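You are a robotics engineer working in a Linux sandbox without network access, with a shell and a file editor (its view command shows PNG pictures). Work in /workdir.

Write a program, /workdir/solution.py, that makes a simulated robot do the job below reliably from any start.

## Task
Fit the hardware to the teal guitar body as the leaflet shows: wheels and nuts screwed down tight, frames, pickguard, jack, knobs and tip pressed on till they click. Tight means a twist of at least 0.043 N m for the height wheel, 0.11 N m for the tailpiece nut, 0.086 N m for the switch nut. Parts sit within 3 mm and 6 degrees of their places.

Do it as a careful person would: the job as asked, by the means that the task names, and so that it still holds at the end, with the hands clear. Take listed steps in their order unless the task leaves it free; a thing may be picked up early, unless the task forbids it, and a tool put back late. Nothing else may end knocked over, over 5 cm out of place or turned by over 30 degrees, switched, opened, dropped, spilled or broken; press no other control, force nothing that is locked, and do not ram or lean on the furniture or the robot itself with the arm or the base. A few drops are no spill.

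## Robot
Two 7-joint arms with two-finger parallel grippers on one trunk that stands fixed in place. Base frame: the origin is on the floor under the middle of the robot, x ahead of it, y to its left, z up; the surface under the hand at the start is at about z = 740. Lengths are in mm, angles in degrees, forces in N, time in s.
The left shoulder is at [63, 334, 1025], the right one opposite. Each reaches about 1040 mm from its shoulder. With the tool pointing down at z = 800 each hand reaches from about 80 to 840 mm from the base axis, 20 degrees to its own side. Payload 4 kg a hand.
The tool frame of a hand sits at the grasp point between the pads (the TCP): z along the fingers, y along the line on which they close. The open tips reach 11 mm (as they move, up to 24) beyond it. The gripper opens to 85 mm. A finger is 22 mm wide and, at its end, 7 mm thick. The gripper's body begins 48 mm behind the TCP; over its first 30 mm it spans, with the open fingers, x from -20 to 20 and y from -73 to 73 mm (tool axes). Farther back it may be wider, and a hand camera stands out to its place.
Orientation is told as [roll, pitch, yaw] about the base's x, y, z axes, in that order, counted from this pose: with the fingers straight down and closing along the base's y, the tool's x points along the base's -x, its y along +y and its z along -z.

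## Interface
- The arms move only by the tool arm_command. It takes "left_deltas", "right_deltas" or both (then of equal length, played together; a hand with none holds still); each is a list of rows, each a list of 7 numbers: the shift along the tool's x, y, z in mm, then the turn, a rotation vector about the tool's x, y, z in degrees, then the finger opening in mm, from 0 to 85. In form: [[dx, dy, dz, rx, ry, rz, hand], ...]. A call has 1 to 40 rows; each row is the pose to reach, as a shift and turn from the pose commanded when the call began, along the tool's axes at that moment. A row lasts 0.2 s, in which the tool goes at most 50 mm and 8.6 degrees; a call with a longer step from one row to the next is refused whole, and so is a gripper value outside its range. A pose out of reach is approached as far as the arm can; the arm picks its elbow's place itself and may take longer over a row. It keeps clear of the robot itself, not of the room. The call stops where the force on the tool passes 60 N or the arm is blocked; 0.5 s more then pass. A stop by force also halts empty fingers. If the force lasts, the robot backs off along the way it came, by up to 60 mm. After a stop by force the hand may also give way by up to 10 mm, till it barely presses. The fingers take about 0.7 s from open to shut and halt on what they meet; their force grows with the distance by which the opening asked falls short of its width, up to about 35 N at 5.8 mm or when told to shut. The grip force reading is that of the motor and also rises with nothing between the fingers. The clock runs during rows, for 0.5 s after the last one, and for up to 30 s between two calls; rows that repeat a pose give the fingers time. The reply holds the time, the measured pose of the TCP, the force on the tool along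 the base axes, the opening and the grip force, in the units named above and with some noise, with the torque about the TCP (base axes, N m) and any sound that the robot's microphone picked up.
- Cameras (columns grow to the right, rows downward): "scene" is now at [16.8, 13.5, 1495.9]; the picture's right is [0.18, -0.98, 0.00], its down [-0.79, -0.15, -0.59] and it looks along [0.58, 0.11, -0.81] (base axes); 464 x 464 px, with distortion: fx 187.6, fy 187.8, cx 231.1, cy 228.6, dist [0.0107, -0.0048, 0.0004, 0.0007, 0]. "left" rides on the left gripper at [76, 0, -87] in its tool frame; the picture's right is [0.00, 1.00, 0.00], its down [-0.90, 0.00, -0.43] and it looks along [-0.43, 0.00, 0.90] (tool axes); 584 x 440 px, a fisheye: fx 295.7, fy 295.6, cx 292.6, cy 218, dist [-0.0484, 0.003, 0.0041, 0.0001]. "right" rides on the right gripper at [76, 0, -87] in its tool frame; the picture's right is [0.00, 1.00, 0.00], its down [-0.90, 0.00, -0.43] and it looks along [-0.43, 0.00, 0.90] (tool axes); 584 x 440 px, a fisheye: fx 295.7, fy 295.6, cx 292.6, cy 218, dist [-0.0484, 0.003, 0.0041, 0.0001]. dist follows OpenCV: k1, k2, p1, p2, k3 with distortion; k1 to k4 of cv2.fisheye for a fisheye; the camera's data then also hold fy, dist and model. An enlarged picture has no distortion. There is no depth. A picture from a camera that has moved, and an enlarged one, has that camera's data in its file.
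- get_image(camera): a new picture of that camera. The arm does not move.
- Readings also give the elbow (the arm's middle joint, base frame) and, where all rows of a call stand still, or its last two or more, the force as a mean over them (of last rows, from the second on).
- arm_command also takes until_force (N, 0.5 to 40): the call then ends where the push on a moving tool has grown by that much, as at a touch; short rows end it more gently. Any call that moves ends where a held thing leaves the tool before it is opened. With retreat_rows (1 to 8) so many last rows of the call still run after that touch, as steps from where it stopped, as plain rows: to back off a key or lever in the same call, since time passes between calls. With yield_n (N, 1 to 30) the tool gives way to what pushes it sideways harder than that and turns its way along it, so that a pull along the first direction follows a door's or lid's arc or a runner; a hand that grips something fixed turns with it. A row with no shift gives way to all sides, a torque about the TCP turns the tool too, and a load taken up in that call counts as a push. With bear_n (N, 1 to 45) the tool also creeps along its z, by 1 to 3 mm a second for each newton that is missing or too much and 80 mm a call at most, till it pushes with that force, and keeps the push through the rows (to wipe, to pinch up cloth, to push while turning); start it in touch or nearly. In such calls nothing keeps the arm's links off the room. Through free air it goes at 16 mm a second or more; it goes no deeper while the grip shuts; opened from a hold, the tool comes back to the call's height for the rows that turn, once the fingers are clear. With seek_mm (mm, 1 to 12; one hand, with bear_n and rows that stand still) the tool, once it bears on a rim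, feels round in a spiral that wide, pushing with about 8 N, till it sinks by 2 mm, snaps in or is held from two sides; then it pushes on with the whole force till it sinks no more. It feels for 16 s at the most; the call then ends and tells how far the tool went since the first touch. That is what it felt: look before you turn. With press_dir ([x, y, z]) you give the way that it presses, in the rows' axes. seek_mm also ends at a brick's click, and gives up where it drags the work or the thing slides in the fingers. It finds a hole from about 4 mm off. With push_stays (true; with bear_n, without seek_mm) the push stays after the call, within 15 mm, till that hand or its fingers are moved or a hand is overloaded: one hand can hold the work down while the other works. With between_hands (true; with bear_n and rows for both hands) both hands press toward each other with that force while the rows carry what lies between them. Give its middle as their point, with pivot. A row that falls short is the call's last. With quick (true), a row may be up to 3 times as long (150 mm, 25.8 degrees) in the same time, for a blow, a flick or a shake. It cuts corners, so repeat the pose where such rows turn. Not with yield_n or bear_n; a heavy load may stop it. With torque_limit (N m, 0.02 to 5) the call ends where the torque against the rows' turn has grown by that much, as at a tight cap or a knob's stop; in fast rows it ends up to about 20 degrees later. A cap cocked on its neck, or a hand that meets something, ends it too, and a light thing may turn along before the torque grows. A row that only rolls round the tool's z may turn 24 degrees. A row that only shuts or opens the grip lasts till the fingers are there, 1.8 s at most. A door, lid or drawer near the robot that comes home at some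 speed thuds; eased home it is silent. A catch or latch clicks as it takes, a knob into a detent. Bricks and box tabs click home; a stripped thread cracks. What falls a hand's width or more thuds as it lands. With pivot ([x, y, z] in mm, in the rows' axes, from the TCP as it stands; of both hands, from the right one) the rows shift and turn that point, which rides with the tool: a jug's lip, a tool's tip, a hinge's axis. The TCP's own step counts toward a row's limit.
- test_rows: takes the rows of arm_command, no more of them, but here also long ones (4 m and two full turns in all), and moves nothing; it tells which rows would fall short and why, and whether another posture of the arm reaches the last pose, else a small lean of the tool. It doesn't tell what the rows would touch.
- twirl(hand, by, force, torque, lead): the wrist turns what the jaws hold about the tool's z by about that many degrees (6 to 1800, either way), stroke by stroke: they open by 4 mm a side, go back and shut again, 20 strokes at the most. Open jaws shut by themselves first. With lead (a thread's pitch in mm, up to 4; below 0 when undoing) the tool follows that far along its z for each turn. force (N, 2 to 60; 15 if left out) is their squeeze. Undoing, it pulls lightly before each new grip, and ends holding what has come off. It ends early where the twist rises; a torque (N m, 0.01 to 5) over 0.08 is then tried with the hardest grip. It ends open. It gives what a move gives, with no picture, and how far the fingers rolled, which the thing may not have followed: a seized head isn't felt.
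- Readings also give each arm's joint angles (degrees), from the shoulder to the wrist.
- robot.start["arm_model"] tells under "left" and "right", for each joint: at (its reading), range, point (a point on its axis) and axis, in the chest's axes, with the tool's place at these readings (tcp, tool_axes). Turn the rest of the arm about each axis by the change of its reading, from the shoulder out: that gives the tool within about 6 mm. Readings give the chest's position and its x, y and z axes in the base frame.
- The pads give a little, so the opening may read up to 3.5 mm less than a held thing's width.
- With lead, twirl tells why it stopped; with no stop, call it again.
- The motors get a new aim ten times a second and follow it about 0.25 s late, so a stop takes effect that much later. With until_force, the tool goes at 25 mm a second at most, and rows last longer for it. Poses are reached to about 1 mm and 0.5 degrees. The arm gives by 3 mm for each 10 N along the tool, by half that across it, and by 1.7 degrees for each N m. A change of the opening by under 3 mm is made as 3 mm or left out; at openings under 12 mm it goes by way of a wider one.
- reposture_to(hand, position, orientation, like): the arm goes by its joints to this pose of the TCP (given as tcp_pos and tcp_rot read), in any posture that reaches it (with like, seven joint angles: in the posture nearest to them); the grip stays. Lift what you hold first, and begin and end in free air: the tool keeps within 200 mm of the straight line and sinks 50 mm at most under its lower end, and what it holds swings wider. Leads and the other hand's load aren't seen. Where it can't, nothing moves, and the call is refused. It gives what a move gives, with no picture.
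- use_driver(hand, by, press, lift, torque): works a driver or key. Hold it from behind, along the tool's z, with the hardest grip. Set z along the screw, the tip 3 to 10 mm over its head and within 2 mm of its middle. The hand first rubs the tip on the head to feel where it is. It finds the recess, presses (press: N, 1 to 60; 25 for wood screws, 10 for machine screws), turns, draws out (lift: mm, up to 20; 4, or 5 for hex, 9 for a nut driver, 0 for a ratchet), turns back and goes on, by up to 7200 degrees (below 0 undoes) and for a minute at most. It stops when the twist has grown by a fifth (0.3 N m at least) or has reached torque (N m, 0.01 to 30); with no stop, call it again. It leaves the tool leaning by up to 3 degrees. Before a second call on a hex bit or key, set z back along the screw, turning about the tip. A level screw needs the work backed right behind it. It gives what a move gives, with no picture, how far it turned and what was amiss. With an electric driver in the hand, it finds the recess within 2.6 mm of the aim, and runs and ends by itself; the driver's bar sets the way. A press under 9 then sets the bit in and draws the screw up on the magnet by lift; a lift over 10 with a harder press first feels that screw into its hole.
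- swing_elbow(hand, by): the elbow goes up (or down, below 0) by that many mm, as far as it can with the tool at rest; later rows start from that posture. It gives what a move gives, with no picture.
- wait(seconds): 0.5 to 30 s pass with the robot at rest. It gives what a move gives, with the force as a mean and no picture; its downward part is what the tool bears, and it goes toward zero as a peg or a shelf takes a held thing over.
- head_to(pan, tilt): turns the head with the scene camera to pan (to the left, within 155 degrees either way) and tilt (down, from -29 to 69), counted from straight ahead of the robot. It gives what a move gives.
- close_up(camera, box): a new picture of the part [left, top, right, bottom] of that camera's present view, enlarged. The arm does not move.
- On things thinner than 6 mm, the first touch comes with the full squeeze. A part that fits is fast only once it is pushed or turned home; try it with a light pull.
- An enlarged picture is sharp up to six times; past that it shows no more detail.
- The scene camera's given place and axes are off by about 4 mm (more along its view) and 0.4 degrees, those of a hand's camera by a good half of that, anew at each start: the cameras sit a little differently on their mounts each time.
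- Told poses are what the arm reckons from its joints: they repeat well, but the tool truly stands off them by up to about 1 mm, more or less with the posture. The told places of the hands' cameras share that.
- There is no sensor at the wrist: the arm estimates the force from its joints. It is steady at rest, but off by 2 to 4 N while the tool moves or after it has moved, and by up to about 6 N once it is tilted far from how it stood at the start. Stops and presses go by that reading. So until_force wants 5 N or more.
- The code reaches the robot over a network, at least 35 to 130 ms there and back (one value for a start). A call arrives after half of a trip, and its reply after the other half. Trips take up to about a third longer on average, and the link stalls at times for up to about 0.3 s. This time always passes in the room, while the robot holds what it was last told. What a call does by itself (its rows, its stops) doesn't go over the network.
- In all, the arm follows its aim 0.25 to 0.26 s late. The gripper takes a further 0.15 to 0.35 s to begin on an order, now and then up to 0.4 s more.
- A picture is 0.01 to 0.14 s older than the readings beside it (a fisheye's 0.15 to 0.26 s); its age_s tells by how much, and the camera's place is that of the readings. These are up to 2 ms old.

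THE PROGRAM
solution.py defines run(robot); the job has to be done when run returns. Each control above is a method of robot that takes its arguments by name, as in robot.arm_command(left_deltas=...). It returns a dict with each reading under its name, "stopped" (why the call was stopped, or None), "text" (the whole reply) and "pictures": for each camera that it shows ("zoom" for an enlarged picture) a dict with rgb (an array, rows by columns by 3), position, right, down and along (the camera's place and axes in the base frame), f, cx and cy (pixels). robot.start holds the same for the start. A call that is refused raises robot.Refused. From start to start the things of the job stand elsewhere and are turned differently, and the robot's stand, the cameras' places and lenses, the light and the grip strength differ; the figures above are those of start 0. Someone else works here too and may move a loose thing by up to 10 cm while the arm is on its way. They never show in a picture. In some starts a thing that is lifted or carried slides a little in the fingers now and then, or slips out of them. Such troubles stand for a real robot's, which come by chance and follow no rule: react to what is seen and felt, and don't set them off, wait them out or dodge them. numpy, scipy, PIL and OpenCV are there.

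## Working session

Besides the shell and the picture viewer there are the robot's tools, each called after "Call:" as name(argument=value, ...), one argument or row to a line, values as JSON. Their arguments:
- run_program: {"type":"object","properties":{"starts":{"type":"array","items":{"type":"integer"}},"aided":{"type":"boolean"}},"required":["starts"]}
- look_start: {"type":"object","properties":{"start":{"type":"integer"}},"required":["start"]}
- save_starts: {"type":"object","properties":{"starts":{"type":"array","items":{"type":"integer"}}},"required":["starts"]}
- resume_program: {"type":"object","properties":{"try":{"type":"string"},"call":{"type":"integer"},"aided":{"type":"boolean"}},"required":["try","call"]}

Start 0 reads:
t: 0.0
left_tcp_pos: [478.1, 359.7, 1099.2]
left_tcp_rot: [0.0, 0.0, 0.0]
left_wrist_force: [0.0, 0.0, 0.0]
left_moment: [0.0, 0.0, 0.0]
left_gripper_width: 85.3
left_grip_force: 0.0
left_joint angles: [39.4, 21.4, 65.0, 81.3, -19.3, 89.3, -155.7]
left_elbow: [189.0, 235.9, 1414.0]
right_tcp_pos: [373.0, -50.1, 1029.3]
right_tcp_rot: [0.0, 0.0, 0.0]
right_wrist_force: [0.0, 0.0, 0.0]
right_moment: [0.0, 0.0, 0.0]
right_gripper_width: 85.3
right_grip_force: 0.1
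right_joint angles: [34.4, 16.8, -9.7, 90.0, 2.9, 73.4, 135.5]
right_elbow: [163.0, -265.9, 1428.1]
chest position: [0.1, -0.0, 1024.7]
chest axes: [[1.0, 0.0004, 0.0], [-0.0004, 1.0, 0.0], [0.0, 0.0, 1.0]]
head pan, tilt: [10.5, 53.8]
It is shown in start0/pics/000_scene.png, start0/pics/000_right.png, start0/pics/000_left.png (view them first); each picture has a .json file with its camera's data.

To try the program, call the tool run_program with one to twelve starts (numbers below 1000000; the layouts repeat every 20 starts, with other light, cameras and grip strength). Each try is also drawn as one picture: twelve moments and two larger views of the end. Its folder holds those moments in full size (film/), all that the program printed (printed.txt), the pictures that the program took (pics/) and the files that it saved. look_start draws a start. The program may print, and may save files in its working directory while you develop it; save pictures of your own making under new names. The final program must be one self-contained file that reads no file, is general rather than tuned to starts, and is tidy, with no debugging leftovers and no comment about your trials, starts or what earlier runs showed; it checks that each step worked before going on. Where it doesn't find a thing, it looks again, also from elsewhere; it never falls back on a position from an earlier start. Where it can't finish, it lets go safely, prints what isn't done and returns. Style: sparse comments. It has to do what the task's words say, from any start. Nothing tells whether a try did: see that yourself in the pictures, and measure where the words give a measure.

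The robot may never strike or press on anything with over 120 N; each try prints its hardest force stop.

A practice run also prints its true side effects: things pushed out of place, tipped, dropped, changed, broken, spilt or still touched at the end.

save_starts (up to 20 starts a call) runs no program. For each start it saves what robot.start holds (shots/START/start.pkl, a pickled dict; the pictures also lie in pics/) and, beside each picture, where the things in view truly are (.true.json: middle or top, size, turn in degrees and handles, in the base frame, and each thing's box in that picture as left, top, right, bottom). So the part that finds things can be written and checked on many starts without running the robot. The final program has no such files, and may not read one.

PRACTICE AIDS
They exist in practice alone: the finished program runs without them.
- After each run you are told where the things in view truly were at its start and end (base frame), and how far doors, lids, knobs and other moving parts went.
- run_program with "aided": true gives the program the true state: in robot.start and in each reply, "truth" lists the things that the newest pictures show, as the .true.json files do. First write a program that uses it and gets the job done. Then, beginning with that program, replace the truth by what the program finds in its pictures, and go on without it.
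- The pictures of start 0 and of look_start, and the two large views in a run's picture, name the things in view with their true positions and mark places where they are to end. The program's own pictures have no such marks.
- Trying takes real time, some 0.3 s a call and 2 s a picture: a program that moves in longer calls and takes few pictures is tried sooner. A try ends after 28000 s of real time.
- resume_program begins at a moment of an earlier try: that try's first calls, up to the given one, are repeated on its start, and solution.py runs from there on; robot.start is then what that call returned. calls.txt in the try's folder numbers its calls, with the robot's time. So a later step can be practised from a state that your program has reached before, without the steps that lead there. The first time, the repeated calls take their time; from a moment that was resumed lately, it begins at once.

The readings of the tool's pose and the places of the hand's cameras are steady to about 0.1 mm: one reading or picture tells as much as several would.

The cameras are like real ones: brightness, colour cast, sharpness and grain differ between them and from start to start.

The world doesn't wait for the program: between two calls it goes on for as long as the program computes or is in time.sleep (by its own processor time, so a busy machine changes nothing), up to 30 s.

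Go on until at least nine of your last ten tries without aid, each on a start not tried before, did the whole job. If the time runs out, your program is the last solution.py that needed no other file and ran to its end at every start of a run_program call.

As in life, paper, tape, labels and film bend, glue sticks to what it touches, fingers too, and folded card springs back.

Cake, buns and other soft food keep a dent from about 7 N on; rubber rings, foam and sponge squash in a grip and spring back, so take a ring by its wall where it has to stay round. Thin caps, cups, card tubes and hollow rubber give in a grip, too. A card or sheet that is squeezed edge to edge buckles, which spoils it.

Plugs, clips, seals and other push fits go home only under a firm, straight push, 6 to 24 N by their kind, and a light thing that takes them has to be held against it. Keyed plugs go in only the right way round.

```bash
cd /workdir && ls -laR . | head -50 && cat start0/pics/*.json; nproc; free -g; python3 -c "import cv2, scipy, numpy; print(cv2.__version__, scipy.__version__, numpy.__version__)"
```

```text
.:
total 16
drwxr-xr-x  4 agent agent 4096 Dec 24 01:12 .
drwxr-xr-x 22 root  root  4096 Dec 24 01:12 ..
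drwxr-xr-x  2 agent agent 4096 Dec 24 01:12 pics
drwxr-xr-x  3 agent agent 4096 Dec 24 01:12 start0

./pics:
total 8
drwxr-xr-x 2 agent agent 4096 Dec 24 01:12 .
drwxr-xr-x 4 agent agent 4096 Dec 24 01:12 ..

./start0:
total 12
drwxr-xr-x 3 agent agent 4096 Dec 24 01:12 .
drwxr-xr-x 4 agent agent 4096 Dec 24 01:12 ..
drwxr-xr-x 2 agent agent 4096 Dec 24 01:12 pics

./start0/pics:
total 956
drwxr-xr-x 2 agent agent   4096 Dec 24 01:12 .
drwxr-xr-x 3 agent agent   4096 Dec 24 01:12 ..
-rw-r--r-- 1 agent agent    268 Jan  1  1970 000_left.json
-rw-r--r-- 1 agent agent 341796 Jan  1  1970 000_left.png
-rw-r--r-- 1 agent agent    270 Jan  1  1970 000_right.json
-rw-r--r-- 1 agent agent 335707 Jan  1  1970 000_right.png
-rw-r--r-- 1 agent agent    271 Jan  1  1970 000_scene.json
-rw-r--r-- 1 agent agent 274866 Jan  1  1970 000_scene.png
{"position": [403.2, 360.1, 1186.1], "right": [0.0017, 1.0, -0.0004], "down": [0.902, -0.0013, 0.4318], "along": [0.4318, -0.0011, -0.902], "f": 295.7, "cx": 292.6, "cy": 218.0, "fy": 295.6, "dist": [-0.0484, 0.003, 0.0041, 0.0001], "model": "fisheye", "age_s": 0.207}{"position": [297.6, -50.1, 1117.3], "right": [0.0013, 1.0, -0.0009], "down": [0.9022, -0.0008, 0.4314], "along": [0.4314, -0.0014, -0.9022], "f": 295.7, "cx": 292.6, "cy": 218.0, "fy": 295.6, "dist": [-0.0484, 0.003, 0.0041, 0.0001], "model": "fisheye", "age_s": 0.171}{"position": [16.8, 13.5, 1495.9], "right": [0.1827, -0.9832, 0.0], "down": [-0.7932, -0.1474, -0.5908], "along": [0.5809, 0.108, -0.8068], "f": 187.6, "cx": 231.1, "cy": 228.6, "fy": 187.8, "dist": [0.0107, -0.0048, 0.0004, 0.0007, 0], "model": "radial", "age_s": 0.026}2
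               total        used        free      shared  buff/cache   available
Mem:               3           0           3           0           0           3
Swap:              0           0           0
4.12.0 1.16.1 2.3.5
```

View /workdir/start0/pics/000_scene.png

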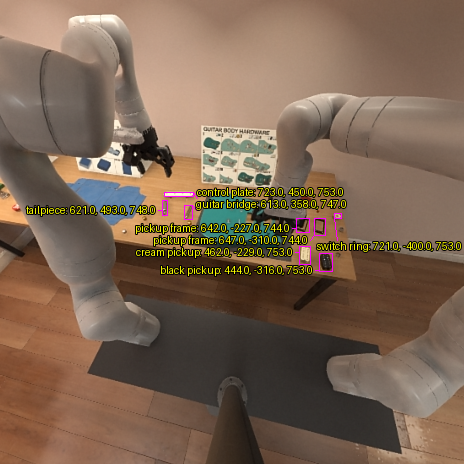

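View /workdir/start0/pics/000_right.png

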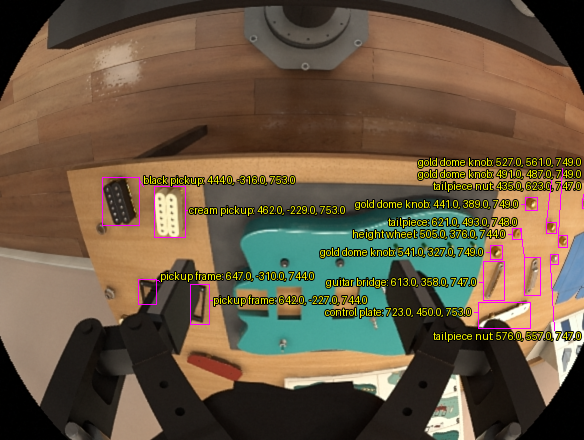

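View /workdir/start0/pics/000_left.png

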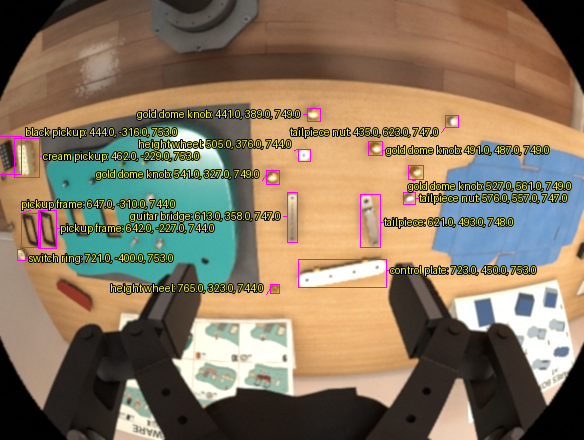

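Call:
save_starts(
  starts=[0,1,2,3,4,5,6,7,8,9,10,11,12,13,14,15,16,17,18,19],
)

```text
shots/0: start.pkl, pics/000_scene.true.json, pics/000_right.true.json, pics/000_left.true.json
shots/1: start.pkl, pics/000_scene.true.json, pics/000_right.true.json, pics/000_left.true.json
shots/2: start.pkl, pics/000_scene.true.json, pics/000_right.true.json, pics/000_left.true.json
shots/3: start.pkl, pics/000_scene.true.json, pics/000_right.true.json, pics/000_left.true.json
shots/4: start.pkl, pics/000_scene.true.json, pics/000_right.true.json, pics/000_left.true.json
shots/5: start.pkl, pics/000_scene.true.json, pics/000_right.true.json, pics/000_left.true.json
shots/6: start.pkl, pics/000_scene.true.json, pics/000_right.true.json, pics/000_left.true.json
shots/7: start.pkl, pics/000_scene.true.json, pics/000_right.true.json, pics/000_left.true.json
shots/8: start.pkl, pics/000_scene.true.json, pics/000_right.true.json, pics/000_left.true.json
shots/9: start.pkl, pics/000_scene.true.json, pics/000_right.true.json, pics/000_left.true.json
shots/10: start.pkl, pics/000_scene.true.json, pics/000_right.true.json, pics/000_left.true.json
shots/11: start.pkl, pics/000_scene.true.json, pics/000_right.true.json, pics/000_left.true.json
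shots/12: start.pkl, pics/000_scene.true.json, pics/000_right.true.json, pics/000_left.true.json
shots/13: start.pkl, pics/000_scene.true.json, pics/000_right.true.json, pics/000_left.true.json
shots/14: start.pkl, pics/000_scene.true.json, pics/000_right.true.json, pics/000_left.true.json
shots/15: start.pkl, pics/000_scene.true.json, pics/000_right.true.json, pics/000_left.true.json
shots/16: start.pkl, pics/000_scene.true.json, pics/000_right.true.json, pics/000_left.true.json
shots/17: start.pkl, pics/000_scene.true.json, pics/000_right.true.json, pics/000_left.true.json
shots/18: start.pkl, pics/000_scene.true.json, pics/000_right.true.json, pics/000_left.true.json
shots/19: start.pkl, pics/000_scene.true.json, pics/000_right.true.json, pics/000_left.true.json
```

Call:
look_start(
  start=1,
)

```text
t: 0.0
left_tcp_pos: [467.0, 419.0, 1084.6]
left_tcp_rot: [0.1, -0.1, 0.0]
left_wrist_force: [0.0, 0.0, 0.0]
left_moment: [0.0, 0.0, 0.0]
left_gripper_width: 85.2
left_grip_force: 0.1
left_joint angles: [33.9, 22.9, 69.6, 84.2, -21.4, 87.4, -144.9]
left_elbow: [206.1, 243.0, 1410.1]
right_tcp_pos: [455.2, -66.0, 1021.7]
right_tcp_rot: [0.1, -0.1, 0.0]
right_wrist_force: [0.0, 0.0, 0.0]
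right_moment: [0.0, 0.0, 0.0]
right_gripper_width: 85.2
right_grip_force: 0.1
right_joint angles: [21.3, 25.3, -19.2, 80.0, 8.3, 75.9, 139.2]
right_elbow: [228.1, -270.8, 1406.0]
chest position: [0.1, 0.1, 1024.9]
chest axes: [[1.0, 0.0, 0.0], [0.0, 1.0, 0.0], [0.0, 0.0, 1.0]]
head pan, tilt: [13.5, 56.2]
pictures: runs/002_start1/pics/000_scene.png, runs/002_start1/pics/000_right.png, runs/002_start1/pics/000_left.png
```

```bash
cd /workdir && ls shots/0 shots/0/pics && for f in shots/0/pics/*.true.json; do echo $f; python3 -c "
import json,sys
d=json.load(open('$f'))
print(type(d))
for x in (d if isinstance(d,list) else d.items()): print(x)
"; done; python3 -c "
import pickle
d=pickle.load(open('shots/0/start.pkl','rb'))
for k,v in d.items():
    if k!='pictures': print(k,':',v)
    else:
        for c,p in v.items(): print(c,{a:(b if a!='rgb' else b.shape) for a,b in p.items()})
"
```

```text
shots/0:
pics
start.pkl

shots/0/pics:
000_left.json
000_left.png
000_left.true.json
000_right.json
000_right.png
000_right.true.json
000_scene.json
000_scene.png
000_scene.true.json
shots/0/pics/000_left.true.json
<class 'dict'>
('time_s', 0.0)
('things', [{'name': 'cream pickup', 'centre': [462.0, -229.0, 753.0], 'size': [36.0, 68.0, 26.0], 'yaw': -96.0, 'tilt': 0, 'foot_top_z': [740.0, 765.0], 'box': [14, 138, 39, 177]}, {'name': 'black pickup', 'centre': [444.0, -316.0, 753.0], 'size': [36.0, 68.0, 26.0], 'yaw': -84.0, 'tilt': 0, 'foot_top_z': [740.0, 765.0], 'box': [-5, 136, 21, 174]}, {'name': 'guitar bridge', 'centre': [613.0, 358.0, 747.0], 'size': [15.0, 88.0, 14.0], 'yaw': -91.0, 'tilt': 0, 'foot_top_z': [740.0, 754.0], 'box': [287, 192, 297, 242]}, {'name': 'tailpiece', 'centre': [621.0, 493.0, 748.0], 'size': [20.0, 104.0, 16.0], 'yaw': 108.0, 'tilt': 0, 'foot_top_z':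 [740.0, 756.0], 'box': [360, 194, 380, 247]}, {'name': 'control plate', 'centre': [723.0, 450.0, 753.0], 'size': [166.0, 32.0, 2.0], 'yaw': -79.0, 'tilt': 0, 'foot_top_z': [752.0, 754.0], 'box': [298, 259, 386, 287]}, {'name': 'switch ring', 'centre': [721.0, -400.0, 753.0], 'size': [33.0, 33.0, 2.0], 'yaw': -97.0, 'tilt': 0, 'foot_top_z': [752.0, 754.0], 'box': [17, 249, 25, 260]}, {'name': 'pickup frame', 'centre': [642.0, -227.0, 744.0], 'size': [46.0, 89.0, 8.0], 'yaw': -104.0, 'tilt': 0, 'foot_top_z': [740.0, 748.0], 'box': [38, 210, 56, 248]}, {'name': 'pickup frame', 'centre': [647.0, -310.0, 744.0], 'size': [46.0, 89.0, 8.0], 'yaw': -99.0, 'tilt': 0, 'foot_top_z': [740.0, 748.0], 'box': [21, 213, 40, 247]}, {'name': 'height wheel', 'centre': [505.0, 376.0, 744.0], 'size': [17.0, 17.0, 8.0], 'yaw': 58.0, 'tilt': 0, 'foot_top_z': [740.0, 748.0], 'box': [298, 149, 310, 161]}, {'name': 'tailpiece nut', 'centre': [435.0, 623.0, 747.0], 'size': [18.0, 18.0, 14.0], 'yaw': -80.0, 'tilt': 0, 'foot_top_z': [740.0, 754.0], 'box': [445, 115, 458, 127]}, {'name': 'height wheel', 'centre': [765.0, 323.0, 744.0], 'size': [17.0, 17.0, 8.0], 'yaw': 90.0, 'tilt': 0, 'foot_top_z': [740.0, 748.0], 'box': [270, 284, 279, 293]}, {'name': 'tailpiece nut', 'centre': [576.0, 557.0, 747.0], 'size': [18.0, 18.0, 14.0], 'yaw': -78.0, 'tilt': 0, 'foot_top_z': [740.0, 754.0], 'box': [403, 192, 415, 204]}, {'name': 'gold dome knob', 'centre': [441.0, 389.0, 749.0], 'size': [19.0, 19.0, 19.0], 'yaw': 102.0, 'tilt': 0, 'foot_top_z': [740.0, 759.0], 'box': [307, 108, 320, 121]}, {'name': 'gold dome knob', 'centre': [491.0, 487.0, 749.0], 'size': [19.0, 19.0, 19.0], 'yaw': 94.0, 'tilt': 0, 'foot_top_z': [740.0, 759.0], 'box': [368, 141, 382, 155]}, {'name': 'gold dome knob', 'centre': [527.0, 561.0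, 749.0], 'size': [19.0, 19.0, 19.0], 'yaw': 73.0, 'tilt': 0, 'foot_top_z': [740.0, 759.0], 'box': [408, 165, 423, 179]}, {'name': 'gold dome knob', 'centre': [541.0, 327.0, 749.0], 'size': [19.0, 19.0, 19.0], 'yaw': 147.0, 'tilt': 0, 'foot_top_z': [740.0, 759.0], 'box': [266, 170, 279, 184]}])
shots/0/pics/000_right.true.json
<class 'dict'>
('time_s', 0.0)
('things', [{'name': 'cream pickup', 'centre': [462.0, -229.0, 753.0], 'size': [36.0, 68.0, 26.0], 'yaw': -96.0, 'tilt': 0, 'foot_top_z': [740.0, 765.0], 'box': [154, 186, 185, 237]}, {'name': 'black pickup', 'centre': [444.0, -316.0, 753.0], 'size': [36.0, 68.0, 26.0], 'yaw': -84.0, 'tilt': 0, 'foot_top_z': [740.0, 765.0], 'box': [102, 177, 139, 225]}, {'name': 'guitar bridge', 'centre': [613.0, 358.0, 747.0], 'size': [15.0, 88.0, 14.0], 'yaw': -91.0, 'tilt': 0, 'foot_top_z': [740.0, 754.0], 'box': [483, 261, 504, 300]}, {'name': 'tailpiece', 'centre': [621.0, 493.0, 748.0], 'size': [20.0, 104.0, 16.0], 'yaw': 108.0, 'tilt': 0, 'foot_top_z': [740.0, 756.0], 'box': [524, 257, 540, 295]}, {'name': 'control plate', 'centre': [723.0, 450.0, 753.0], 'size': [166.0, 32.0, 2.0], 'yaw': -79.0, 'tilt': 0, 'foot_top_z': [752.0, 754.0], 'box': [478, 302, 530, 328]}, {'name': 'switch ring', 'centre': [721.0, -400.0, 753.0], 'size': [33.0, 33.0, 2.0], 'yaw': -97.0, 'tilt': 0, 'foot_top_z': [752.0, 754.0]}, {'name': 'pickup frame', 'centre': [642.0, -227.0, 744.0], 'size': [46.0, 89.0, 8.0], 'yaw': -104.0, 'tilt': 0, 'foot_top_z': [740.0, 748.0], 'box': [190, 284, 209, 324]}, {'name': 'pickup frame', 'centre': [647.0, -310.0, 744.0], 'size': [46.0, 89.0, 8.0], 'yaw': -99.0, 'tilt': 0, 'foot_top_z': [740.0, 748.0], 'box': [138, 279, 156, 304]}, {'name': 'height wheel', 'centre': [505.0, 376.0, 744.0], 'size': [17.0, 17.0, 8.0], 'yaw':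 58.0, 'tilt': 0, 'foot_top_z': [740.0, 748.0], 'box': [512, 228, 521, 239]}, {'name': 'tailpiece nut', 'centre': [435.0, 623.0, 747.0], 'size': [18.0, 18.0, 14.0], 'yaw': -80.0, 'tilt': 0, 'foot_top_z': [740.0, 754.0], 'box': [582, 199, 589, 208]}, {'name': 'height wheel', 'centre': [765.0, 323.0, 744.0], 'size': [17.0, 17.0, 8.0], 'yaw': 90.0, 'tilt': 0, 'foot_top_z': [740.0, 748.0]}, {'name': 'tailpiece nut', 'centre': [576.0, 557.0, 747.0], 'size': [18.0, 18.0, 14.0], 'yaw': -78.0, 'tilt': 0, 'foot_top_z': [740.0, 754.0], 'box': [550, 254, 558, 264]}, {'name': 'gold dome knob', 'centre': [441.0, 389.0, 749.0], 'size': [19.0, 19.0, 19.0], 'yaw': 102.0, 'tilt': 0, 'foot_top_z': [740.0, 759.0], 'box': [525, 197, 537, 210]}, {'name': 'gold dome knob', 'centre': [491.0, 487.0, 749.0], 'size': [19.0, 19.0, 19.0], 'yaw': 94.0, 'tilt': 0, 'foot_top_z': [740.0, 759.0], 'box': [546, 222, 556, 233]}, {'name': 'gold dome knob', 'centre': [527.0, 561.0, 749.0], 'size': [19.0, 19.0, 19.0], 'yaw': 73.0, 'tilt': 0, 'foot_top_z': [740.0, 759.0], 'box': [558, 235, 567, 247]}, {'name': 'gold dome knob', 'centre': [541.0, 327.0, 749.0], 'size': [19.0, 19.0, 19.0], 'yaw': 147.0, 'tilt': 0, 'foot_top_z': [740.0, 759.0], 'box': [490, 245, 502, 259]}])
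shots/0/pics/000_scene.true.json
<class 'dict'>
('time_s', 0.0)
('things', [{'name': 'cream pickup', 'centre': [462.0, -229.0, 753.0], 'size': [36.0, 68.0, 26.0], 'yaw': -96.0, 'tilt': 0, 'foot_top_z': [740.0, 765.0], 'box': [299, 246, 310, 264]}, {'name': 'black pickup', 'centre': [444.0, -316.0, 753.0], 'size': [36.0, 68.0, 26.0], 'yaw': -84.0, 'tilt': 0, 'foot_top_z': [740.0, 765.0], 'box': [319, 253, 332, 271]}, {'name': 'guitar bridge', 'centre': [613.0, 358.0, 747.0], 'size': [15.0, 88.0, 14.0], 'yaw': -91.0, 'tilt': 0, 'foot_top_z': [740.0, 754.0], 'box': [184, 205, 192, 219]}, {'name': 'tailpiece', 'centre': [621.0, 493.0, 748.0], 'size': [20.0, 104.0, 16.0], 'yaw': 108.0, 'tilt': 0, 'foot_top_z': [740.0, 756.0], 'box': [162, 200, 167, 215]}, {'name': 'control plate', 'centre': [723.0, 450.0, 753.0], 'size': [166.0, 32.0, 2.0], 'yaw': -79.0, 'tilt': 0, 'foot_top_z': [752.0, 754.0], 'box': [164, 192, 193, 196]}, {'name': 'switch ring', 'centre': [721.0, -400.0, 753.0], 'size': [33.0, 33.0, 2.0], 'yaw': -97.0, 'tilt': 0, 'foot_top_z': [752.0, 754.0], 'box': [334, 213, 341, 218]}, {'name': 'pickup frame', 'centre': [642.0, -227.0, 744.0], 'size': [46.0, 89.0, 8.0], 'yaw': -104.0, 'tilt': 0, 'foot_top_z': [740.0, 748.0], 'box': [296, 218, 309, 232]}, {'name': 'pickup frame', 'centre': [647.0, -310.0, 744.0], 'size': [46.0, 89.0, 8.0], 'yaw': -99.0, 'tilt': 0, 'foot_top_z': [740.0, 748.0], 'box': [314, 218, 325, 235]}, {'name': 'height wheel', 'centre': [505.0, 376.0, 744.0], 'size': [17.0, 17.0, 8.0], 'yaw': 58.0, 'tilt': 0, 'foot_top_z': [740.0, 748.0]}, {'name': 'tailpiece nut', 'centre': [435.0, 623.0, 747.0], 'size': [18.0, 18.0, 14.0], 'yaw': -80.0, 'tilt': 0, 'foot_top_z': [740.0, 754.0]}, {'name': 'height wheel', 'centre': [765.0, 323.0, 744.0], 'size': [17.0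, 17.0, 8.0], 'yaw': 90.0, 'tilt': 0, 'foot_top_z': [740.0, 748.0]}, {'name': 'tailpiece nut', 'centre': [576.0, 557.0, 747.0], 'size': [18.0, 18.0, 14.0], 'yaw': -78.0, 'tilt': 0, 'foot_top_z': [740.0, 754.0]}, {'name': 'gold dome knob', 'centre': [441.0, 389.0, 749.0], 'size': [19.0, 19.0, 19.0], 'yaw': 102.0, 'tilt': 0, 'foot_top_z': [740.0, 759.0]}, {'name': 'gold dome knob', 'centre': [491.0, 487.0, 749.0], 'size': [19.0, 19.0, 19.0], 'yaw': 94.0, 'tilt': 0, 'foot_top_z': [740.0, 759.0]}, {'name': 'gold dome knob', 'centre': [527.0, 561.0, 749.0], 'size': [19.0, 19.0, 19.0], 'yaw': 73.0, 'tilt': 0, 'foot_top_z': [740.0, 759.0]}, {'name': 'gold dome knob', 'centre': [541.0, 327.0, 749.0], 'size': [19.0, 19.0, 19.0], 'yaw': 147.0, 'tilt': 0, 'foot_top_z': [740.0, 759.0]}])
stopped : None
text : t: 0.0
left_tcp_pos: [478.1, 359.7, 1099.2]
left_tcp_rot: [0.0, 0.0, 0.0]
left_wrist_force: [0.0, 0.0, 0.0]
left_moment: [0.0, 0.0, 0.0]
left_gripper_width: 85.3
left_grip_force: 0.0
left_joint angles: [39.4, 21.4, 65.0, 81.3, -19.3, 89.3, -155.7]
left_elbow: [189.0, 235.9, 1414.0]
right_tcp_pos: [373.0, -50.1, 1029.3]
right_tcp_rot: [0.0, 0.0, 0.0]
right_wrist_force: [0.0, 0.0, 0.0]
right_moment: [0.0, 0.0, 0.0]
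right_gripper_width: 85.3
right_grip_force: 0.1
right_joint angles: [34.4, 16.8, -9.7, 90.0, 2.9, 73.4, 135.5]
right_elbow: [163.0, -265.9, 1428.1]
chest position: [0.1, -0.0, 1024.7]
chest axes: [[1.0, 0.0004, 0.0], [-0.0004, 1.0, 0.0], [0.0, 0.0, 1.0]]
head pan, tilt: [10.5, 53.8]
t : 0.0
left_tcp_pos : [478.1, 359.7, 1099.2]
left_tcp_rot : [0.0, 0.0, 0.0]
left_wrist_force : [0.0, 0.0, 0.0]
left_moment : [0.0, 0.0, 0.0]
left_gripper_width : 85.3
left_grip_force : 0.0
left_joint angles : [39.4, 21.4, 65.0, 81.3, -19.3, 89.3, -155.7]
left_elbow : [189.0, 235.9, 1414.0]
right_tcp_pos : [373.0, -50.1, 1029.3]
right_tcp_rot : [0.0, 0.0, 0.0]
right_wrist_force : [0.0, 0.0, 0.0]
right_moment : [0.0, 0.0, 0.0]
right_gripper_width : 85.3
right_grip_force : 0.1
right_joint angles : [34.4, 16.8, -9.7, 90.0, 2.9, 73.4, 135.5]
right_elbow : [163.0, -265.9, 1428.1]
chest position : [0.1, -0.0, 1024.7]
chest axes : [[1.0, 0.0004, 0.0], [-0.0004, 1.0, 0.0], [0.0, 0.0, 1.0]]
head pan, tilt : [10.5, 53.8]
scene {'position': array([  16.8,   13.5, 1495.9]), 'right': array([ 0.1827, -0.9832,  0.    ]), 'down': array([-0.7932, -0.1474, -0.5908]), 'along': array([ 0.5809,  0.108 , -0.8068]), 'f': 187.6, 'cx': 231.1, 'cy': 228.6, 'fy': 187.8, 'dist': array([ 0.0107, -0.0048,  0.0004,  0.0007,  0.    ]), 'model': 'radial', 'age_s': 0.026, 'rgb': (464, 464, 3)}
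right {'position': array([ 297.6,  -50.1, 1117.3]), 'right': array([ 1.3e-03,  1.0e+00, -9.0e-04]), 'down': array([ 9.022e-01, -8.000e-04,  4.314e-01]), 'along': array([ 0.4314, -0.0014, -0.9022]), 'f': 295.7, 'cx': 292.6, 'cy': 218.0, 'fy': 295.6, 'dist': array([-0.0484,  0.003 ,  0.0041,  0.0001]), 'model': 'fisheye', 'age_s': 0.171, 'rgb': (440, 584, 3)}
left {'position': array([ 403.2,  360.1, 1186.1]), 'right': array([ 1.7e-03,  1.0e+00, -4.0e-04]), 'down': array([ 0.902 , -0.0013,  0.4318]), 'along': array([ 0.4318, -0.0011, -0.902 ]), 'f': 295.7, 'cx': 292.6, 'cy': 218.0, 'fy': 295.6, 'dist': array([-0.0484,  0.003 ,  0.0041,  0.0001]), 'model': 'fisheye', 'age_s': 0.207, 'rgb': (440, 584, 3)}
arm_model : {'left': {'at': [39.35, 21.43, 64.99, 81.27, -19.32, 89.29, -155.74], 'range': [[-175.0, 175.0], [-126.0, 126.0], [-175.0, 175.0], [2.0, 145.0], [-175.0, 175.0], [-117.0, 117.0], [-175.0, 175.0]], 'point': [[60.0, 330.0, -128.4], [63.4, 334.2, 0.0], [126.9, 290.4, 195.8], [188.8, 236.1, 389.6], [381.2, 316.3, 385.1], [477.9, 359.6, 383.9], [478.1, 359.6, 216.4]], 'axis': [[0.0, 0.0, -1.0], [0.6341, 0.7733, 0.0], [0.2825, -0.2316, 0.9309], [-0.3843, 0.8618, 0.3311], [0.9116, 0.4108, -0.0114], [-0.4109, 0.9117, 0.0002], [0.0008, 0.0006, -1.0]], 'slides': [False, False, False, False, False, False, False], 'tcp': [478.2, 359.6, 74.4], 'tool_axes': [[-1.0, 0.0, -0.0008], [0.0, 1.0, 0.0006], [0.0008, 0.0006, -1.0]]}, 'right': {'at': [34.41, 16.8, -9.66, 89.98, 2.91, 73.44, 135.52], 'range': [[-175.0, 175.0], [-126.0, 126.0], [-175.0, 175.0], [2.0, 145.0], [-175.0, 175.0], [-117.0, 117.0], [-175.0, 175.0]], 'point': [[60.0, -330.0, -128.4], [63.0, -334.4, 0.0], [116.8, -305.3, 201.4], [162.5, -266.4, 403.1], [300.7, -121.7, 344.1], [373.0, -50.4, 314.0], [372.9, -50.3,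 146.5]], 'axis': [[0.0, 0.0, 1.0], [-0.5652, 0.825, 0.0], [-0.2384, -0.1633, -0.9573], [-0.6897, 0.7225, 0.0485], [-0.6838, -0.6719, 0.2846], [-0.7009, 0.7133, -0.0003], [-0.0005, -0.0001, 1.0]], 'slides': [False, False, False, False, False, False, False], 'tcp': [373.0, -50.3, 4.5], 'tool_axes': [[-1.0, -0.0004, -0.0005], [-0.0004, 1.0, 0.0001], [0.0005, 0.0001, -1.0]]}}
```

```bash
cd /workdir && python3 -c "
import pickle, numpy as np
from PIL import Image
ims=[]
for s in range(20):
    d=pickle.load(open(f'shots/{s}/start.pkl','rb'))
    print(s,d['left_tcp_pos'],d['right_tcp_pos'],d['head pan, tilt'],d['chest position'],d['left_joint angles'],d['right_joint angles'])
    ims.append(d['pictures']['scene']['rgb'][90:330,:])
rows=[np.hstack(ims[i*4:i*4+4]) for i in range(5)]
Image.fromarray(np.vstack(rows)).save('pics/all_scene.png')
"
cat > solution.py <<'E'
import numpy as np, os, sys
from PIL import Image
def run(robot):
    print(os.getcwd(), sys.path, os.listdir('.'))
    print([a for a in dir(robot)])
    r = robot.close_up(camera='scene', box=[195,118,285,190])
    print(r.keys(), r['text'])
    p=r['pictures']['zoom']
    print({a:(b if a!='rgb' else b.shape) for a,b in p.items()})
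    r = robot.reposture_to(hand='right', position=[600,100,1050], orientation=[0,-45,0])
    print(r['text'])
    r = robot.get_image(camera='right')
    print(r.get('truth'))
E
```

```text
0 [478.1, 359.7, 1099.2] [373.0, -50.1, 1029.3] [10.5, 53.8] [0.1, -0.0, 1024.7] [39.4, 21.4, 65.0, 81.3, -19.3, 89.3, -155.7] [34.4, 16.8, -9.7, 90.0, 2.9, 73.4, 135.5]
1 [467.0, 419.0, 1084.6] [455.2, -66.0, 1021.7] [13.5, 56.2] [0.1, 0.1, 1024.9] [33.9, 22.9, 69.6, 84.2, -21.4, 87.4, -144.9] [21.3, 25.3, -19.2, 80.0, 8.3, 75.9, 139.2]
2 [476.7, 582.1, 1019.7] [375.9, 18.9, 1011.6] [15.5, 54.0] [0.3, 0.1, 1024.8] [-9.4, 27.7, 35.5, 79.2, -16.0, 78.1, -134.9] [47.5, 23.7, -0.2, 82.8, 0.1, 73.6, 132.3]
3 [415.7, 350.9, 1073.0] [447.6, -104.2, 1065.1] [7.5, 52.9] [-0.0, -0.0, 1024.8] [116.0, -39.9, 74.6, 96.2, 38.4, 94.9, 138.1] [14.8, 20.9, -22.7, 78.9, 8.0, 81.8, 142.7]
4 [457.5, 293.0, 1031.5] [448.3, -99.6, 1064.7] [14.1, 56.4] [0.0, -0.0, 1024.7] [-41.4, 29.0, -71.7, 92.0, 27.9, 79.5, 146.5] [13.0, 21.8, -26.4, 78.3, 9.5, 82.1, 141.0]
5 [481.0, 402.0, 1021.2] [452.9, -81.9, 1032.8] [13.6, 56.8] [0.1, -0.0, 1024.7] [35.9, 29.0, 71.3, 91.6, -27.8, 79.7, -141.6] [14.8, 24.5, -26.9, 80.5, 11.3, 77.4, 138.1]
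6 [427.2, 170.7, 1094.4] [522.4, -151.3, 1015.4] [-0.2, 48.6] [0.1, -0.3, 1024.7] [-0.1, 14.5, -31.0, 83.0, 7.4, 84.6, 149.1] [-1.1, 31.8, -38.3, 76.0, 19.6, 78.6, 143.3]
7 [514.3, 267.6, 1045.8] [534.5, -93.4, 1011.2] [0.3, 54.2] [-0.0, 0.1, 1024.9] [-31.7, 40.1, -76.8, 79.0, 38.8, 90.1, 138.9] [9.5, 35.5, -32.3, 68.6, 18.4, 80.7, 140.2]
8 [413.1, 201.5, 1075.5] [526.6, -135.5, 1019.8] [1.6, 60.8] [-0.0, -0.1, 1024.7] [-28.6, 19.6, -66.6, 89.6, 18.1, 82.6, 140.9] [1.7, 32.7, -37.1, 73.3, 19.3, 80.1, 142.4]
9 [439.1, 447.8, 1042.7] [375.6, -22.8, 1053.7] [11.1, 63.2] [0.1, -0.1, 1024.7] [19.0, 15.5, 47.6, 93.6, -11.6, 76.1, -149.6] [41.9, 18.4, -3.1, 82.9, 1.0, 78.7, 135.0]
10 [406.8, 214.6, 1098.9] [533.1, -105.8, 1005.9] [5.4, 60.7] [-0.0, 0.1, 1024.8] [-9.9, 9.5, -33.7, 88.0, 5.3, 84.1, 156.1] [6.8, 35.1, -34.2, 70.9, 19.2, 79.4, 140.4]
11 [518.7, 353.6, 1018.8] [373.2, -45.6, 1082.4] [11.2, 57.7] [0.0, -0.1, 1024.9] [28.5, 26.3, 48.6, 85.4, -19.8, 77.1, -158.4] [36.9, 15.6, -7.0, 81.6, 1.9, 83.0, 136.1]
12 [530.0, 534.4, 1018.1] [375.5, 22.1, 1082.6] [15.4, 64.1] [-0.1, 0.0, 1024.8] [0.6, 32.8, 43.3, 73.9, -22.0, 81.6, -138.9] [50.9, 22.2, 4.6, 71.9, -1.7, 86.0, 133.5]
13 [507.0, 368.7, 997.3] [453.4, -77.5, 1057.1] [9.5, 50.7] [0.0, -0.1, 1024.7] [-45.8, 40.5, -73.8, 87.4, 39.1, 81.6, 149.9] [18.6, 23.6, -21.8, 76.4, 8.6, 81.6, 140.1]
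14 [477.0, 261.3, 1054.3] [444.1, -119.6, 1044.8] [-2.6, 56.0] [0.2, 0.1, 1024.9] [-8.3, 17.6, -24.0, 85.6, 7.2, 78.3, 163.8] [4.0, 22.1, -36.2, 83.7, 13.2, 78.4, 139.2]
15 [434.1, 151.3, 1065.9] [504.0, -201.8, 1015.0] [-1.2, 52.4] [-0.0, -0.1, 1024.6] [2.8, 17.1, -30.9, 85.1, 8.8, 80.2, 146.0] [-16.7, 32.2, -54.9, 82.6, 26.4, 78.8, 141.0]
16 [412.3, 202.7, 1081.1] [519.3, -161.7, 999.8] [5.5, 51.6] [0.0, 0.0, 1024.8] [-3.9, 10.6, -28.7, 89.7, 5.1, 80.9, 154.8] [-2.6, 31.5, -38.0, 79.4, 19.4, 75.6, 144.0]
17 [515.3, 385.7, 1063.6] [435.6, -146.2, 1063.6] [4.7, 65.7] [-0.0, -0.1, 1024.8] [27.5, 26.3, 55.7, 79.2, -21.5, 85.6, -153.1] [-3.0, 19.5, -40.9, 84.5, 12.8, 80.7, 141.7]
18 [506.5, 337.8, 1039.4] [372.5, -51.5, 1037.9] [4.5, 55.1] [0.0, 0.1, 1024.6] [39.1, 28.0, 64.0, 85.3, -25.2, 82.3, -154.4] [33.6, 16.4, -10.7, 89.0, 3.2, 74.9, 135.2]
19 [418.0, 467.1, 1101.1] [375.6, 20.6, 1030.9] [16.2, 61.4] [0.0, -0.1, 1024.7] [13.9, 11.0, 43.7, 86.7, -7.5, 85.5, -150.1] [50.2, 23.1, 3.7, 80.0, -1.5, 76.9, 133.5]
```

Call:
run_program(
  starts=[0],
  aided=true,
)

```text
start 0: the program ran to its end; ended at 3 s after 3 calls; force stops 0; side effects: none; picture: runs/003_start0/film.png
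truly, at the start (base frame, mm): cream pickup middle [462.0, -229.0, 753.0], turned -96.0 degrees; black pickup middle [444.0, -316.0, 753.0], turned -84.0 degrees; guitar bridge middle [613.0, 358.0, 747.0], turned -91.0 degrees; tailpiece middle [621.0, 493.0, 748.0], turned 108.0 degrees; control plate middle [723.0, 450.0, 753.0], turned -79.0 degrees; switch ring middle [721.0, -400.0, 753.0], turned -97.0 degrees; pickup frame middle [642.0, -227.0, 744.0], turned -104.0 degrees; pickup frame middle [647.0, -310.0, 744.0], turned -99.0 degrees; height wheel middle [505.0, 376.0, 744.0], turned 58.0 degrees; tailpiece nut middle [435.0, 623.0, 747.0], turned -80.0 degrees; height wheel middle [765.0, 323.0, 744.0], turned 90.0 degrees; tailpiece nut middle [576.0, 557.0, 747.0], turned -78.0 degrees; gold dome knob middle [441.0, 389.0, 749.0], turned 102.0 degrees; gold dome knob middle [491.0, 487.0, 749.0], turned 94.0 degrees; gold dome knob middle [527.0, 561.0, 749.0], turned 73.0 degrees; gold dome knob middle [541.0, 327.0, 749.0], turned 147.0 degrees
truly, at the end (base frame, mm): cream pickup middle [462.0, -229.0, 753.0], turned -96.0 degrees; black pickup middle [444.0, -316.0, 753.0], turned -84.0 degrees; guitar bridge middle [613.0, 358.0, 747.0], turned -91.0 degrees; tailpiece middle [621.0, 493.0, 748.0], turned 108.0 degrees; control plate middle [723.0, 450.0, 753.0], turned -79.0 degrees; switch ring middle [721.0, -400.0, 753.0], turned -97.0 degrees; pickup frame middle [642.0, -227.0, 744.0], turned -104.0 degrees; pickup frame middle [647.0, -310.0, 744.0], turned -99.0 degrees; height wheel middle [505.0, 376.0, 744.0], turned 58.0 degrees; tailpiece nut middle [435.0, 623.0, 747.0], turned -80.0 degrees; height wheel middle [765.0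, 323.0, 744.0], turned 90.0 degrees; tailpiece nut middle [576.0, 557.0, 747.0], turned -78.0 degrees; gold dome knob middle [441.0, 389.0, 749.0], turned 102.0 degrees; gold dome knob middle [491.0, 487.0, 749.0], turned 94.0 degrees; gold dome knob middle [527.0, 561.0, 749.0], turned 73.0 degrees; gold dome knob middle [541.0, 327.0, 749.0], turned 147.0 degrees
nt angles: [60.8, 35.0, 13.8, 74.2, 36.2, 47.4, 108.9]
right_elbow: [183.1, -120.8, 1369.2]
chest position: [0.1, -0.0, 1024.7]
chest axes: [[1.0, 0.0, 0.0], [0.0, 1.0, 0.0], [0.0, 0.0, 1.0]]
head pan, tilt: [10.5, 53.8]
[{'name': 'cream pickup', 'centre': [462.0, -229.0, 753.0], 'size': [36.0, 68.0, 26.0], 'yaw': -96.0, 'tilt': 0, 'foot_top_z': [740.0, 765.0]}, {'name': 'black pickup', 'centre': [444.0, -316.0, 753.0], 'size': [36.0, 68.0, 26.0], 'yaw': -84.0, 'tilt': 0, 'foot_top_z': [740.0, 765.0]}, {'name': 'guitar bridge', 'centre': [613.0, 358.0, 747.0], 'size': [15.0, 88.0, 14.0], 'yaw': -91.0, 'tilt': 0, 'foot_top_z': [740.0, 754.0]}, {'name': 'tailpiece', 'centre': [621.0, 493.0, 748.0], 'size': [20.0, 104.0, 16.0], 'yaw': 108.0, 'tilt': 0, 'foot_top_z': [740.0, 756.0]}, {'name': 'control plate', 'centre': [723.0, 450.0, 753.0], 'size': [166.0, 32.0, 2.0], 'yaw': -79.0, 'tilt': 0, 'foot_top_z': [752.0, 754.0]}, {'name': 'switch ring', 'centre': [721.0, -400.0, 753.0], 'size': [33.0, 33.0, 2.0], 'yaw': -97.0, 'tilt': 0, 'foot_top_z': [752.0, 754.0]}, {'name': 'pickup frame', 'centre': [642.0, -227.0, 744.0], 'size': [46.0, 89.0, 8.0], 'yaw': -104.0, 'tilt': 0, 'foot_top_z': [740.0, 748.0]}, {'name': 'pickup frame', 'centre': [647.0, -310.0, 744.0], 'size': [46.0, 89.0, 8.0], 'yaw': -99.0, 'tilt': 0, 'foot_top_z': [740.0, 748.0]}, {'name': 'height wheel', 'centre': [505.0, 376.0, 744.0], 'size': [17.0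, 17.0, 8.0], 'yaw': 58.0, 'tilt': 0, 'foot_top_z': [740.0, 748.0]}, {'name': 'tailpiece nut', 'centre': [435.0, 623.0, 747.0], 'size': [18.0, 18.0, 14.0], 'yaw': -80.0, 'tilt': 0, 'foot_top_z': [740.0, 754.0]}, {'name': 'height wheel', 'centre': [765.0, 323.0, 744.0], 'size': [17.0, 17.0, 8.0], 'yaw': 90.0, 'tilt': 0, 'foot_top_z': [740.0, 748.0]}, {'name': 'tailpiece nut', 'centre': [576.0, 557.0, 747.0], 'size': [18.0, 18.0, 14.0], 'yaw': -78.0, 'tilt': 0, 'foot_top_z': [740.0, 754.0]}, {'name': 'gold dome knob', 'centre': [441.0, 389.0, 749.0], 'size': [19.0, 19.0, 19.0], 'yaw': 102.0, 'tilt': 0, 'foot_top_z': [740.0, 759.0]}, {'name': 'gold dome knob', 'centre': [491.0, 487.0, 749.0], 'size': [19.0, 19.0, 19.0], 'yaw': 94.0, 'tilt': 0, 'foot_top_z': [740.0, 759.0]}, {'name': 'gold dome knob', 'centre': [527.0, 561.0, 749.0], 'size': [19.0, 19.0, 19.0], 'yaw': 73.0, 'tilt': 0, 'foot_top_z': [740.0, 759.0]}, {'name': 'gold dome knob', 'centre': [541.0, 327.0, 749.0], 'size': [19.0, 19.0, 19.0], 'yaw': 147.0, 'tilt': 0, 'foot_top_z': [740.0, 759.0]}]
```

View /workdir/pics/all_scene.png

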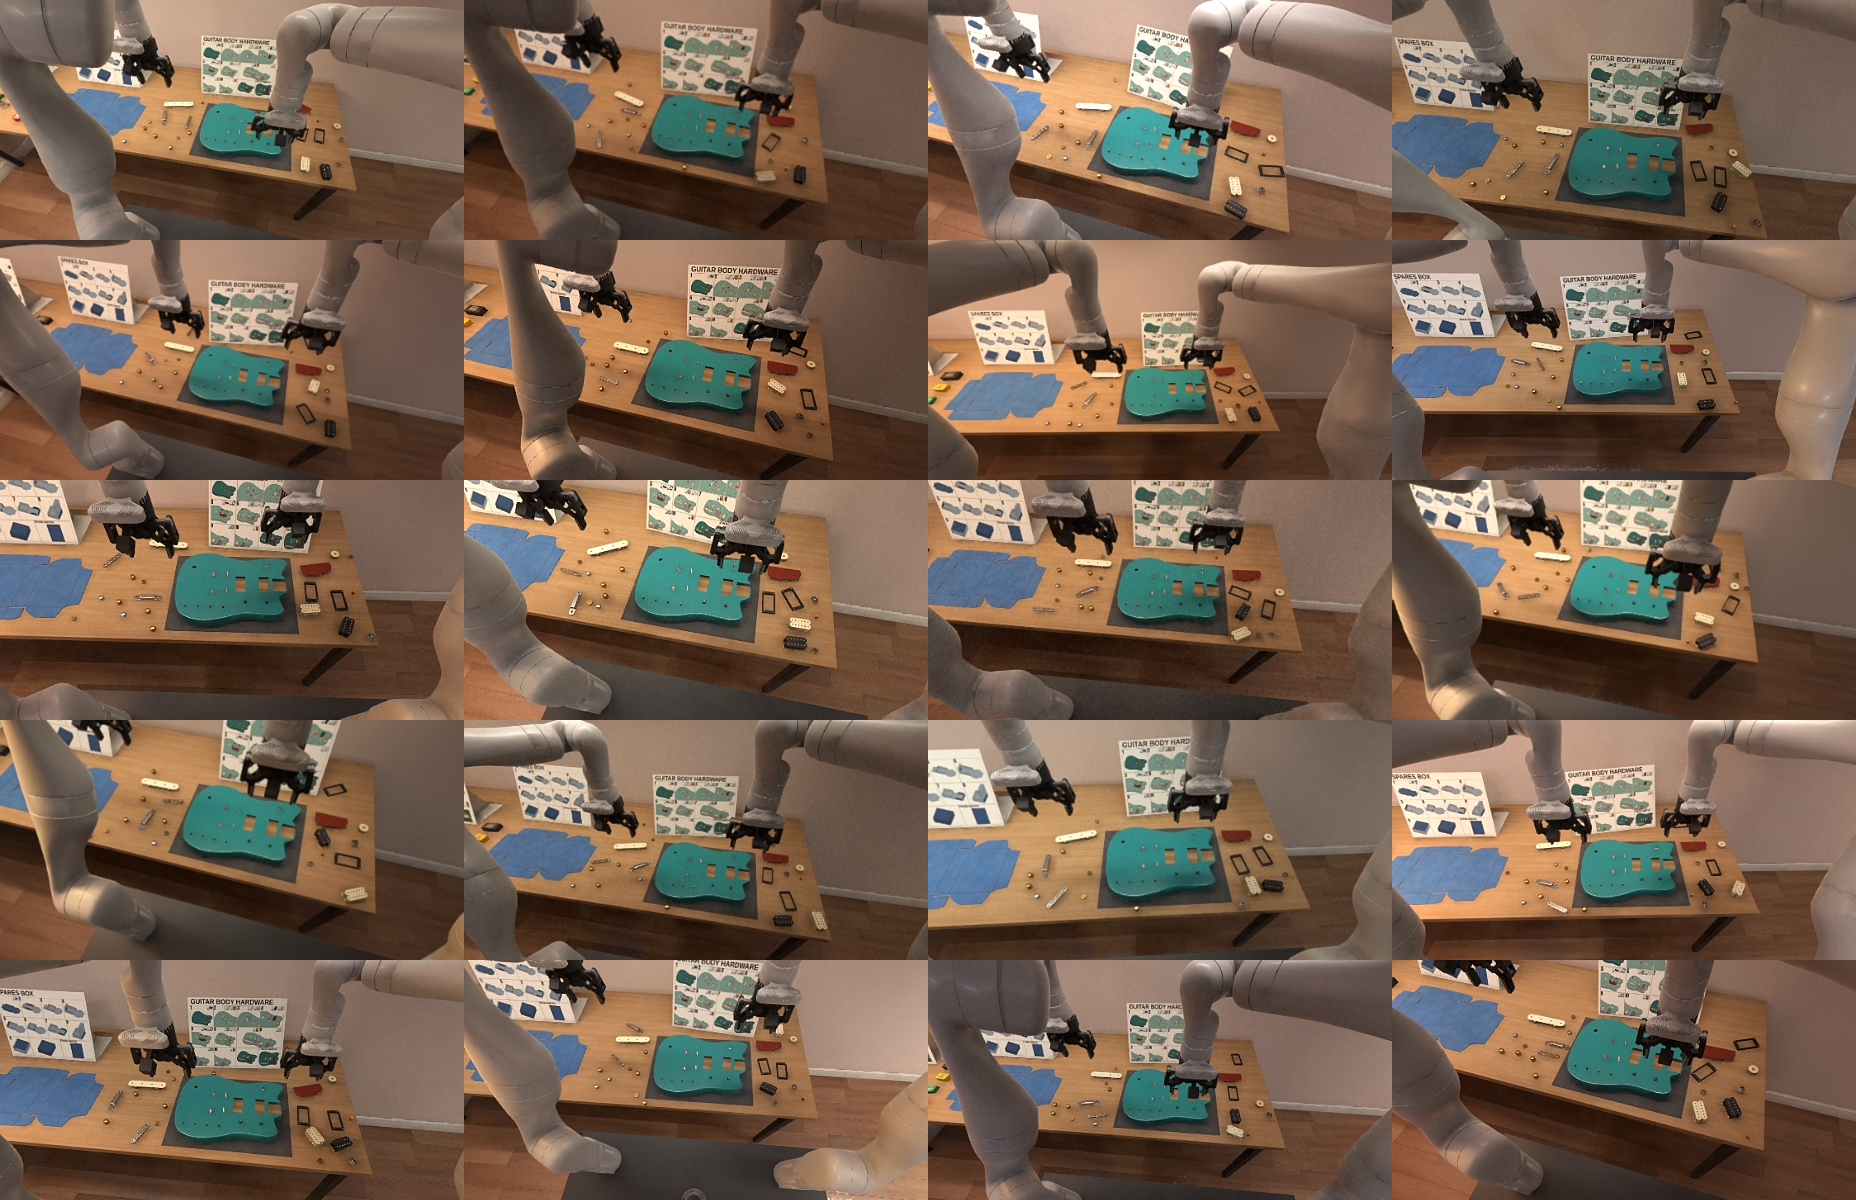

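```bash
cd /workdir && head -c 3000 runs/003_start0/printed.txt; ls -R runs/003_start0; cat runs/003_start0/calls.txt
```

```text
['Refused', '__class__', '__delattr__', '__dict__', '__dir__', '__doc__', '__eq__', '__firstlineno__', '__format__', '__ge__', '__getattr__', '__getattribute__', '__getstate__', '__gt__', '__hash__', '__init__', '__init_subclass__', '__le__', '__lt__', '__module__', '__ne__', '__new__', '__reduce__', '__reduce_ex__', '__repr__', '__setattr__', '__sizeof__', '__static_attributes__', '__str__', '__subclasshook__', '__weakref__', '_answer', '_n', 'start']
dict_keys(['stopped', 'text', '5.16 times; it has an f, cx and cy of its own', 'truth', 'pictures']) 5.16 times; it has an f, cx and cy of its own
{'position': array([  16.8,   13.5, 1495.9]), 'right': array([ 0.1824, -0.9832,  0.    ]), 'down': array([-0.7933, -0.1471, -0.5908]), 'along': array([ 0.5809,  0.1078, -0.8068]), 'f': 967.7, 'cx': 186.2, 'cy': 615.8, 'age_s': 0.03, 'rgb': (464, 464, 3)}
t: 2.5
left_tcp_pos: [478.0, 359.8, 1099.1]
left_tcp_rot: [0.0, 0.0, 0.0]
left_wrist_force: [-0.1, 0.1, -0.7]
left_moment: [-0.01, -0.09, -0.09]
left_gripper_width: 85.3
left_grip_force: 0.0
left_joint angles: [39.4, 21.4, 65.0, 81.3, -19.3, 89.3, -155.7]
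left_elbow: [189.0, 235.9, 1414.0]
right_tcp_pos: [600.2, 100.0, 1049.3]
right_tcp_rot: [0.1, -44.7, -0.3]
right_wrist_force: [-1.7, -1.2, -0.6]
right_moment: [-0.05, -0.34, 0.11]
right_gripper_width: 85.3
right_grip_force: 0.0
right_joint angles: [60.8, 35.0, 13.8, 74.2, 36.2, 47.4, 108.9]
right_elbow: [183.1, -120.8, 1369.2]
chest position: [0.1, -0.0, 1024.7]
chest axes: [[1.0, 0.0, 0.0], [0.0, 1.0, 0.0], [0.0, 0.0, 1.0]]
head pan, tilt: [10.5, 53.8]
[{'name': 'cream pickup', 'centre': [462.0, -229.0, 753.0], 'size': [36.0, 68.0, 26.0], 'yaw': -96.0, 'tilt': 0, 'foot_top_z': [740.0, 765.0]}, {'name': 'black pickup', 'centre': [444.0, -316.0, 753.0], 'size': [36.0, 68.0, 26.0], 'yaw': -84.0, 'tilt': 0, 'foot_top_z': [740.0, 765.0]}, {'name': 'guitar bridge', 'centre': [613.0, 358.0, 747.0], 'size': [15.0, 88.0, 14.0], 'yaw': -91.0, 'tilt': 0, 'foot_top_z': [740.0, 754.0]}, {'name': 'tailpiece', 'centre': [621.0, 493.0, 748.0], 'size': [20.0, 104.0, 16.0], 'yaw': 108.0, 'tilt': 0, 'foot_top_z': [740.0, 756.0]}, {'name': 'control plate', 'centre': [723.0, 450.0, 753.0], 'size': [166.0, 32.0, 2.0], 'yaw': -79.0, 'tilt': 0, 'foot_top_z': [752.0, 754.0]}, {'name': 'switch ring', 'centre': [721.0, -400.0, 753.0], 'size': [33.0, 33.0, 2.0], 'yaw': -97.0, 'tilt': 0, 'foot_top_z': [752.0, 754.0]}, {'name': 'pickup frame', 'centre': [642.0, -227.0, 744.0], 'size': [46.0, 89.0, 8.0], 'yaw': -104.0, 'tilt': 0runs/003_start0:
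calls.txt
film
film.png
pics
printed.txt
solution.py

runs/003_start0/film:
00_0s.png
01_0s.png
02_0s.png
03_0s.png
04_0s.png
05_0s.png
06_3s.png
07_3s.png
08_3s.png
09_3s.png
10_3s.png
11_3s.png

runs/003_start0/pics:
000_left.json
000_left.png
000_right.json
000_right.png
000_scene.json
000_scene.png
001_zoom.json
001_zoom.png
003_right.json
003_right.png
1 0.1 s close_up
2 2.5 s reposture_to
3 2.6 s get_image
```

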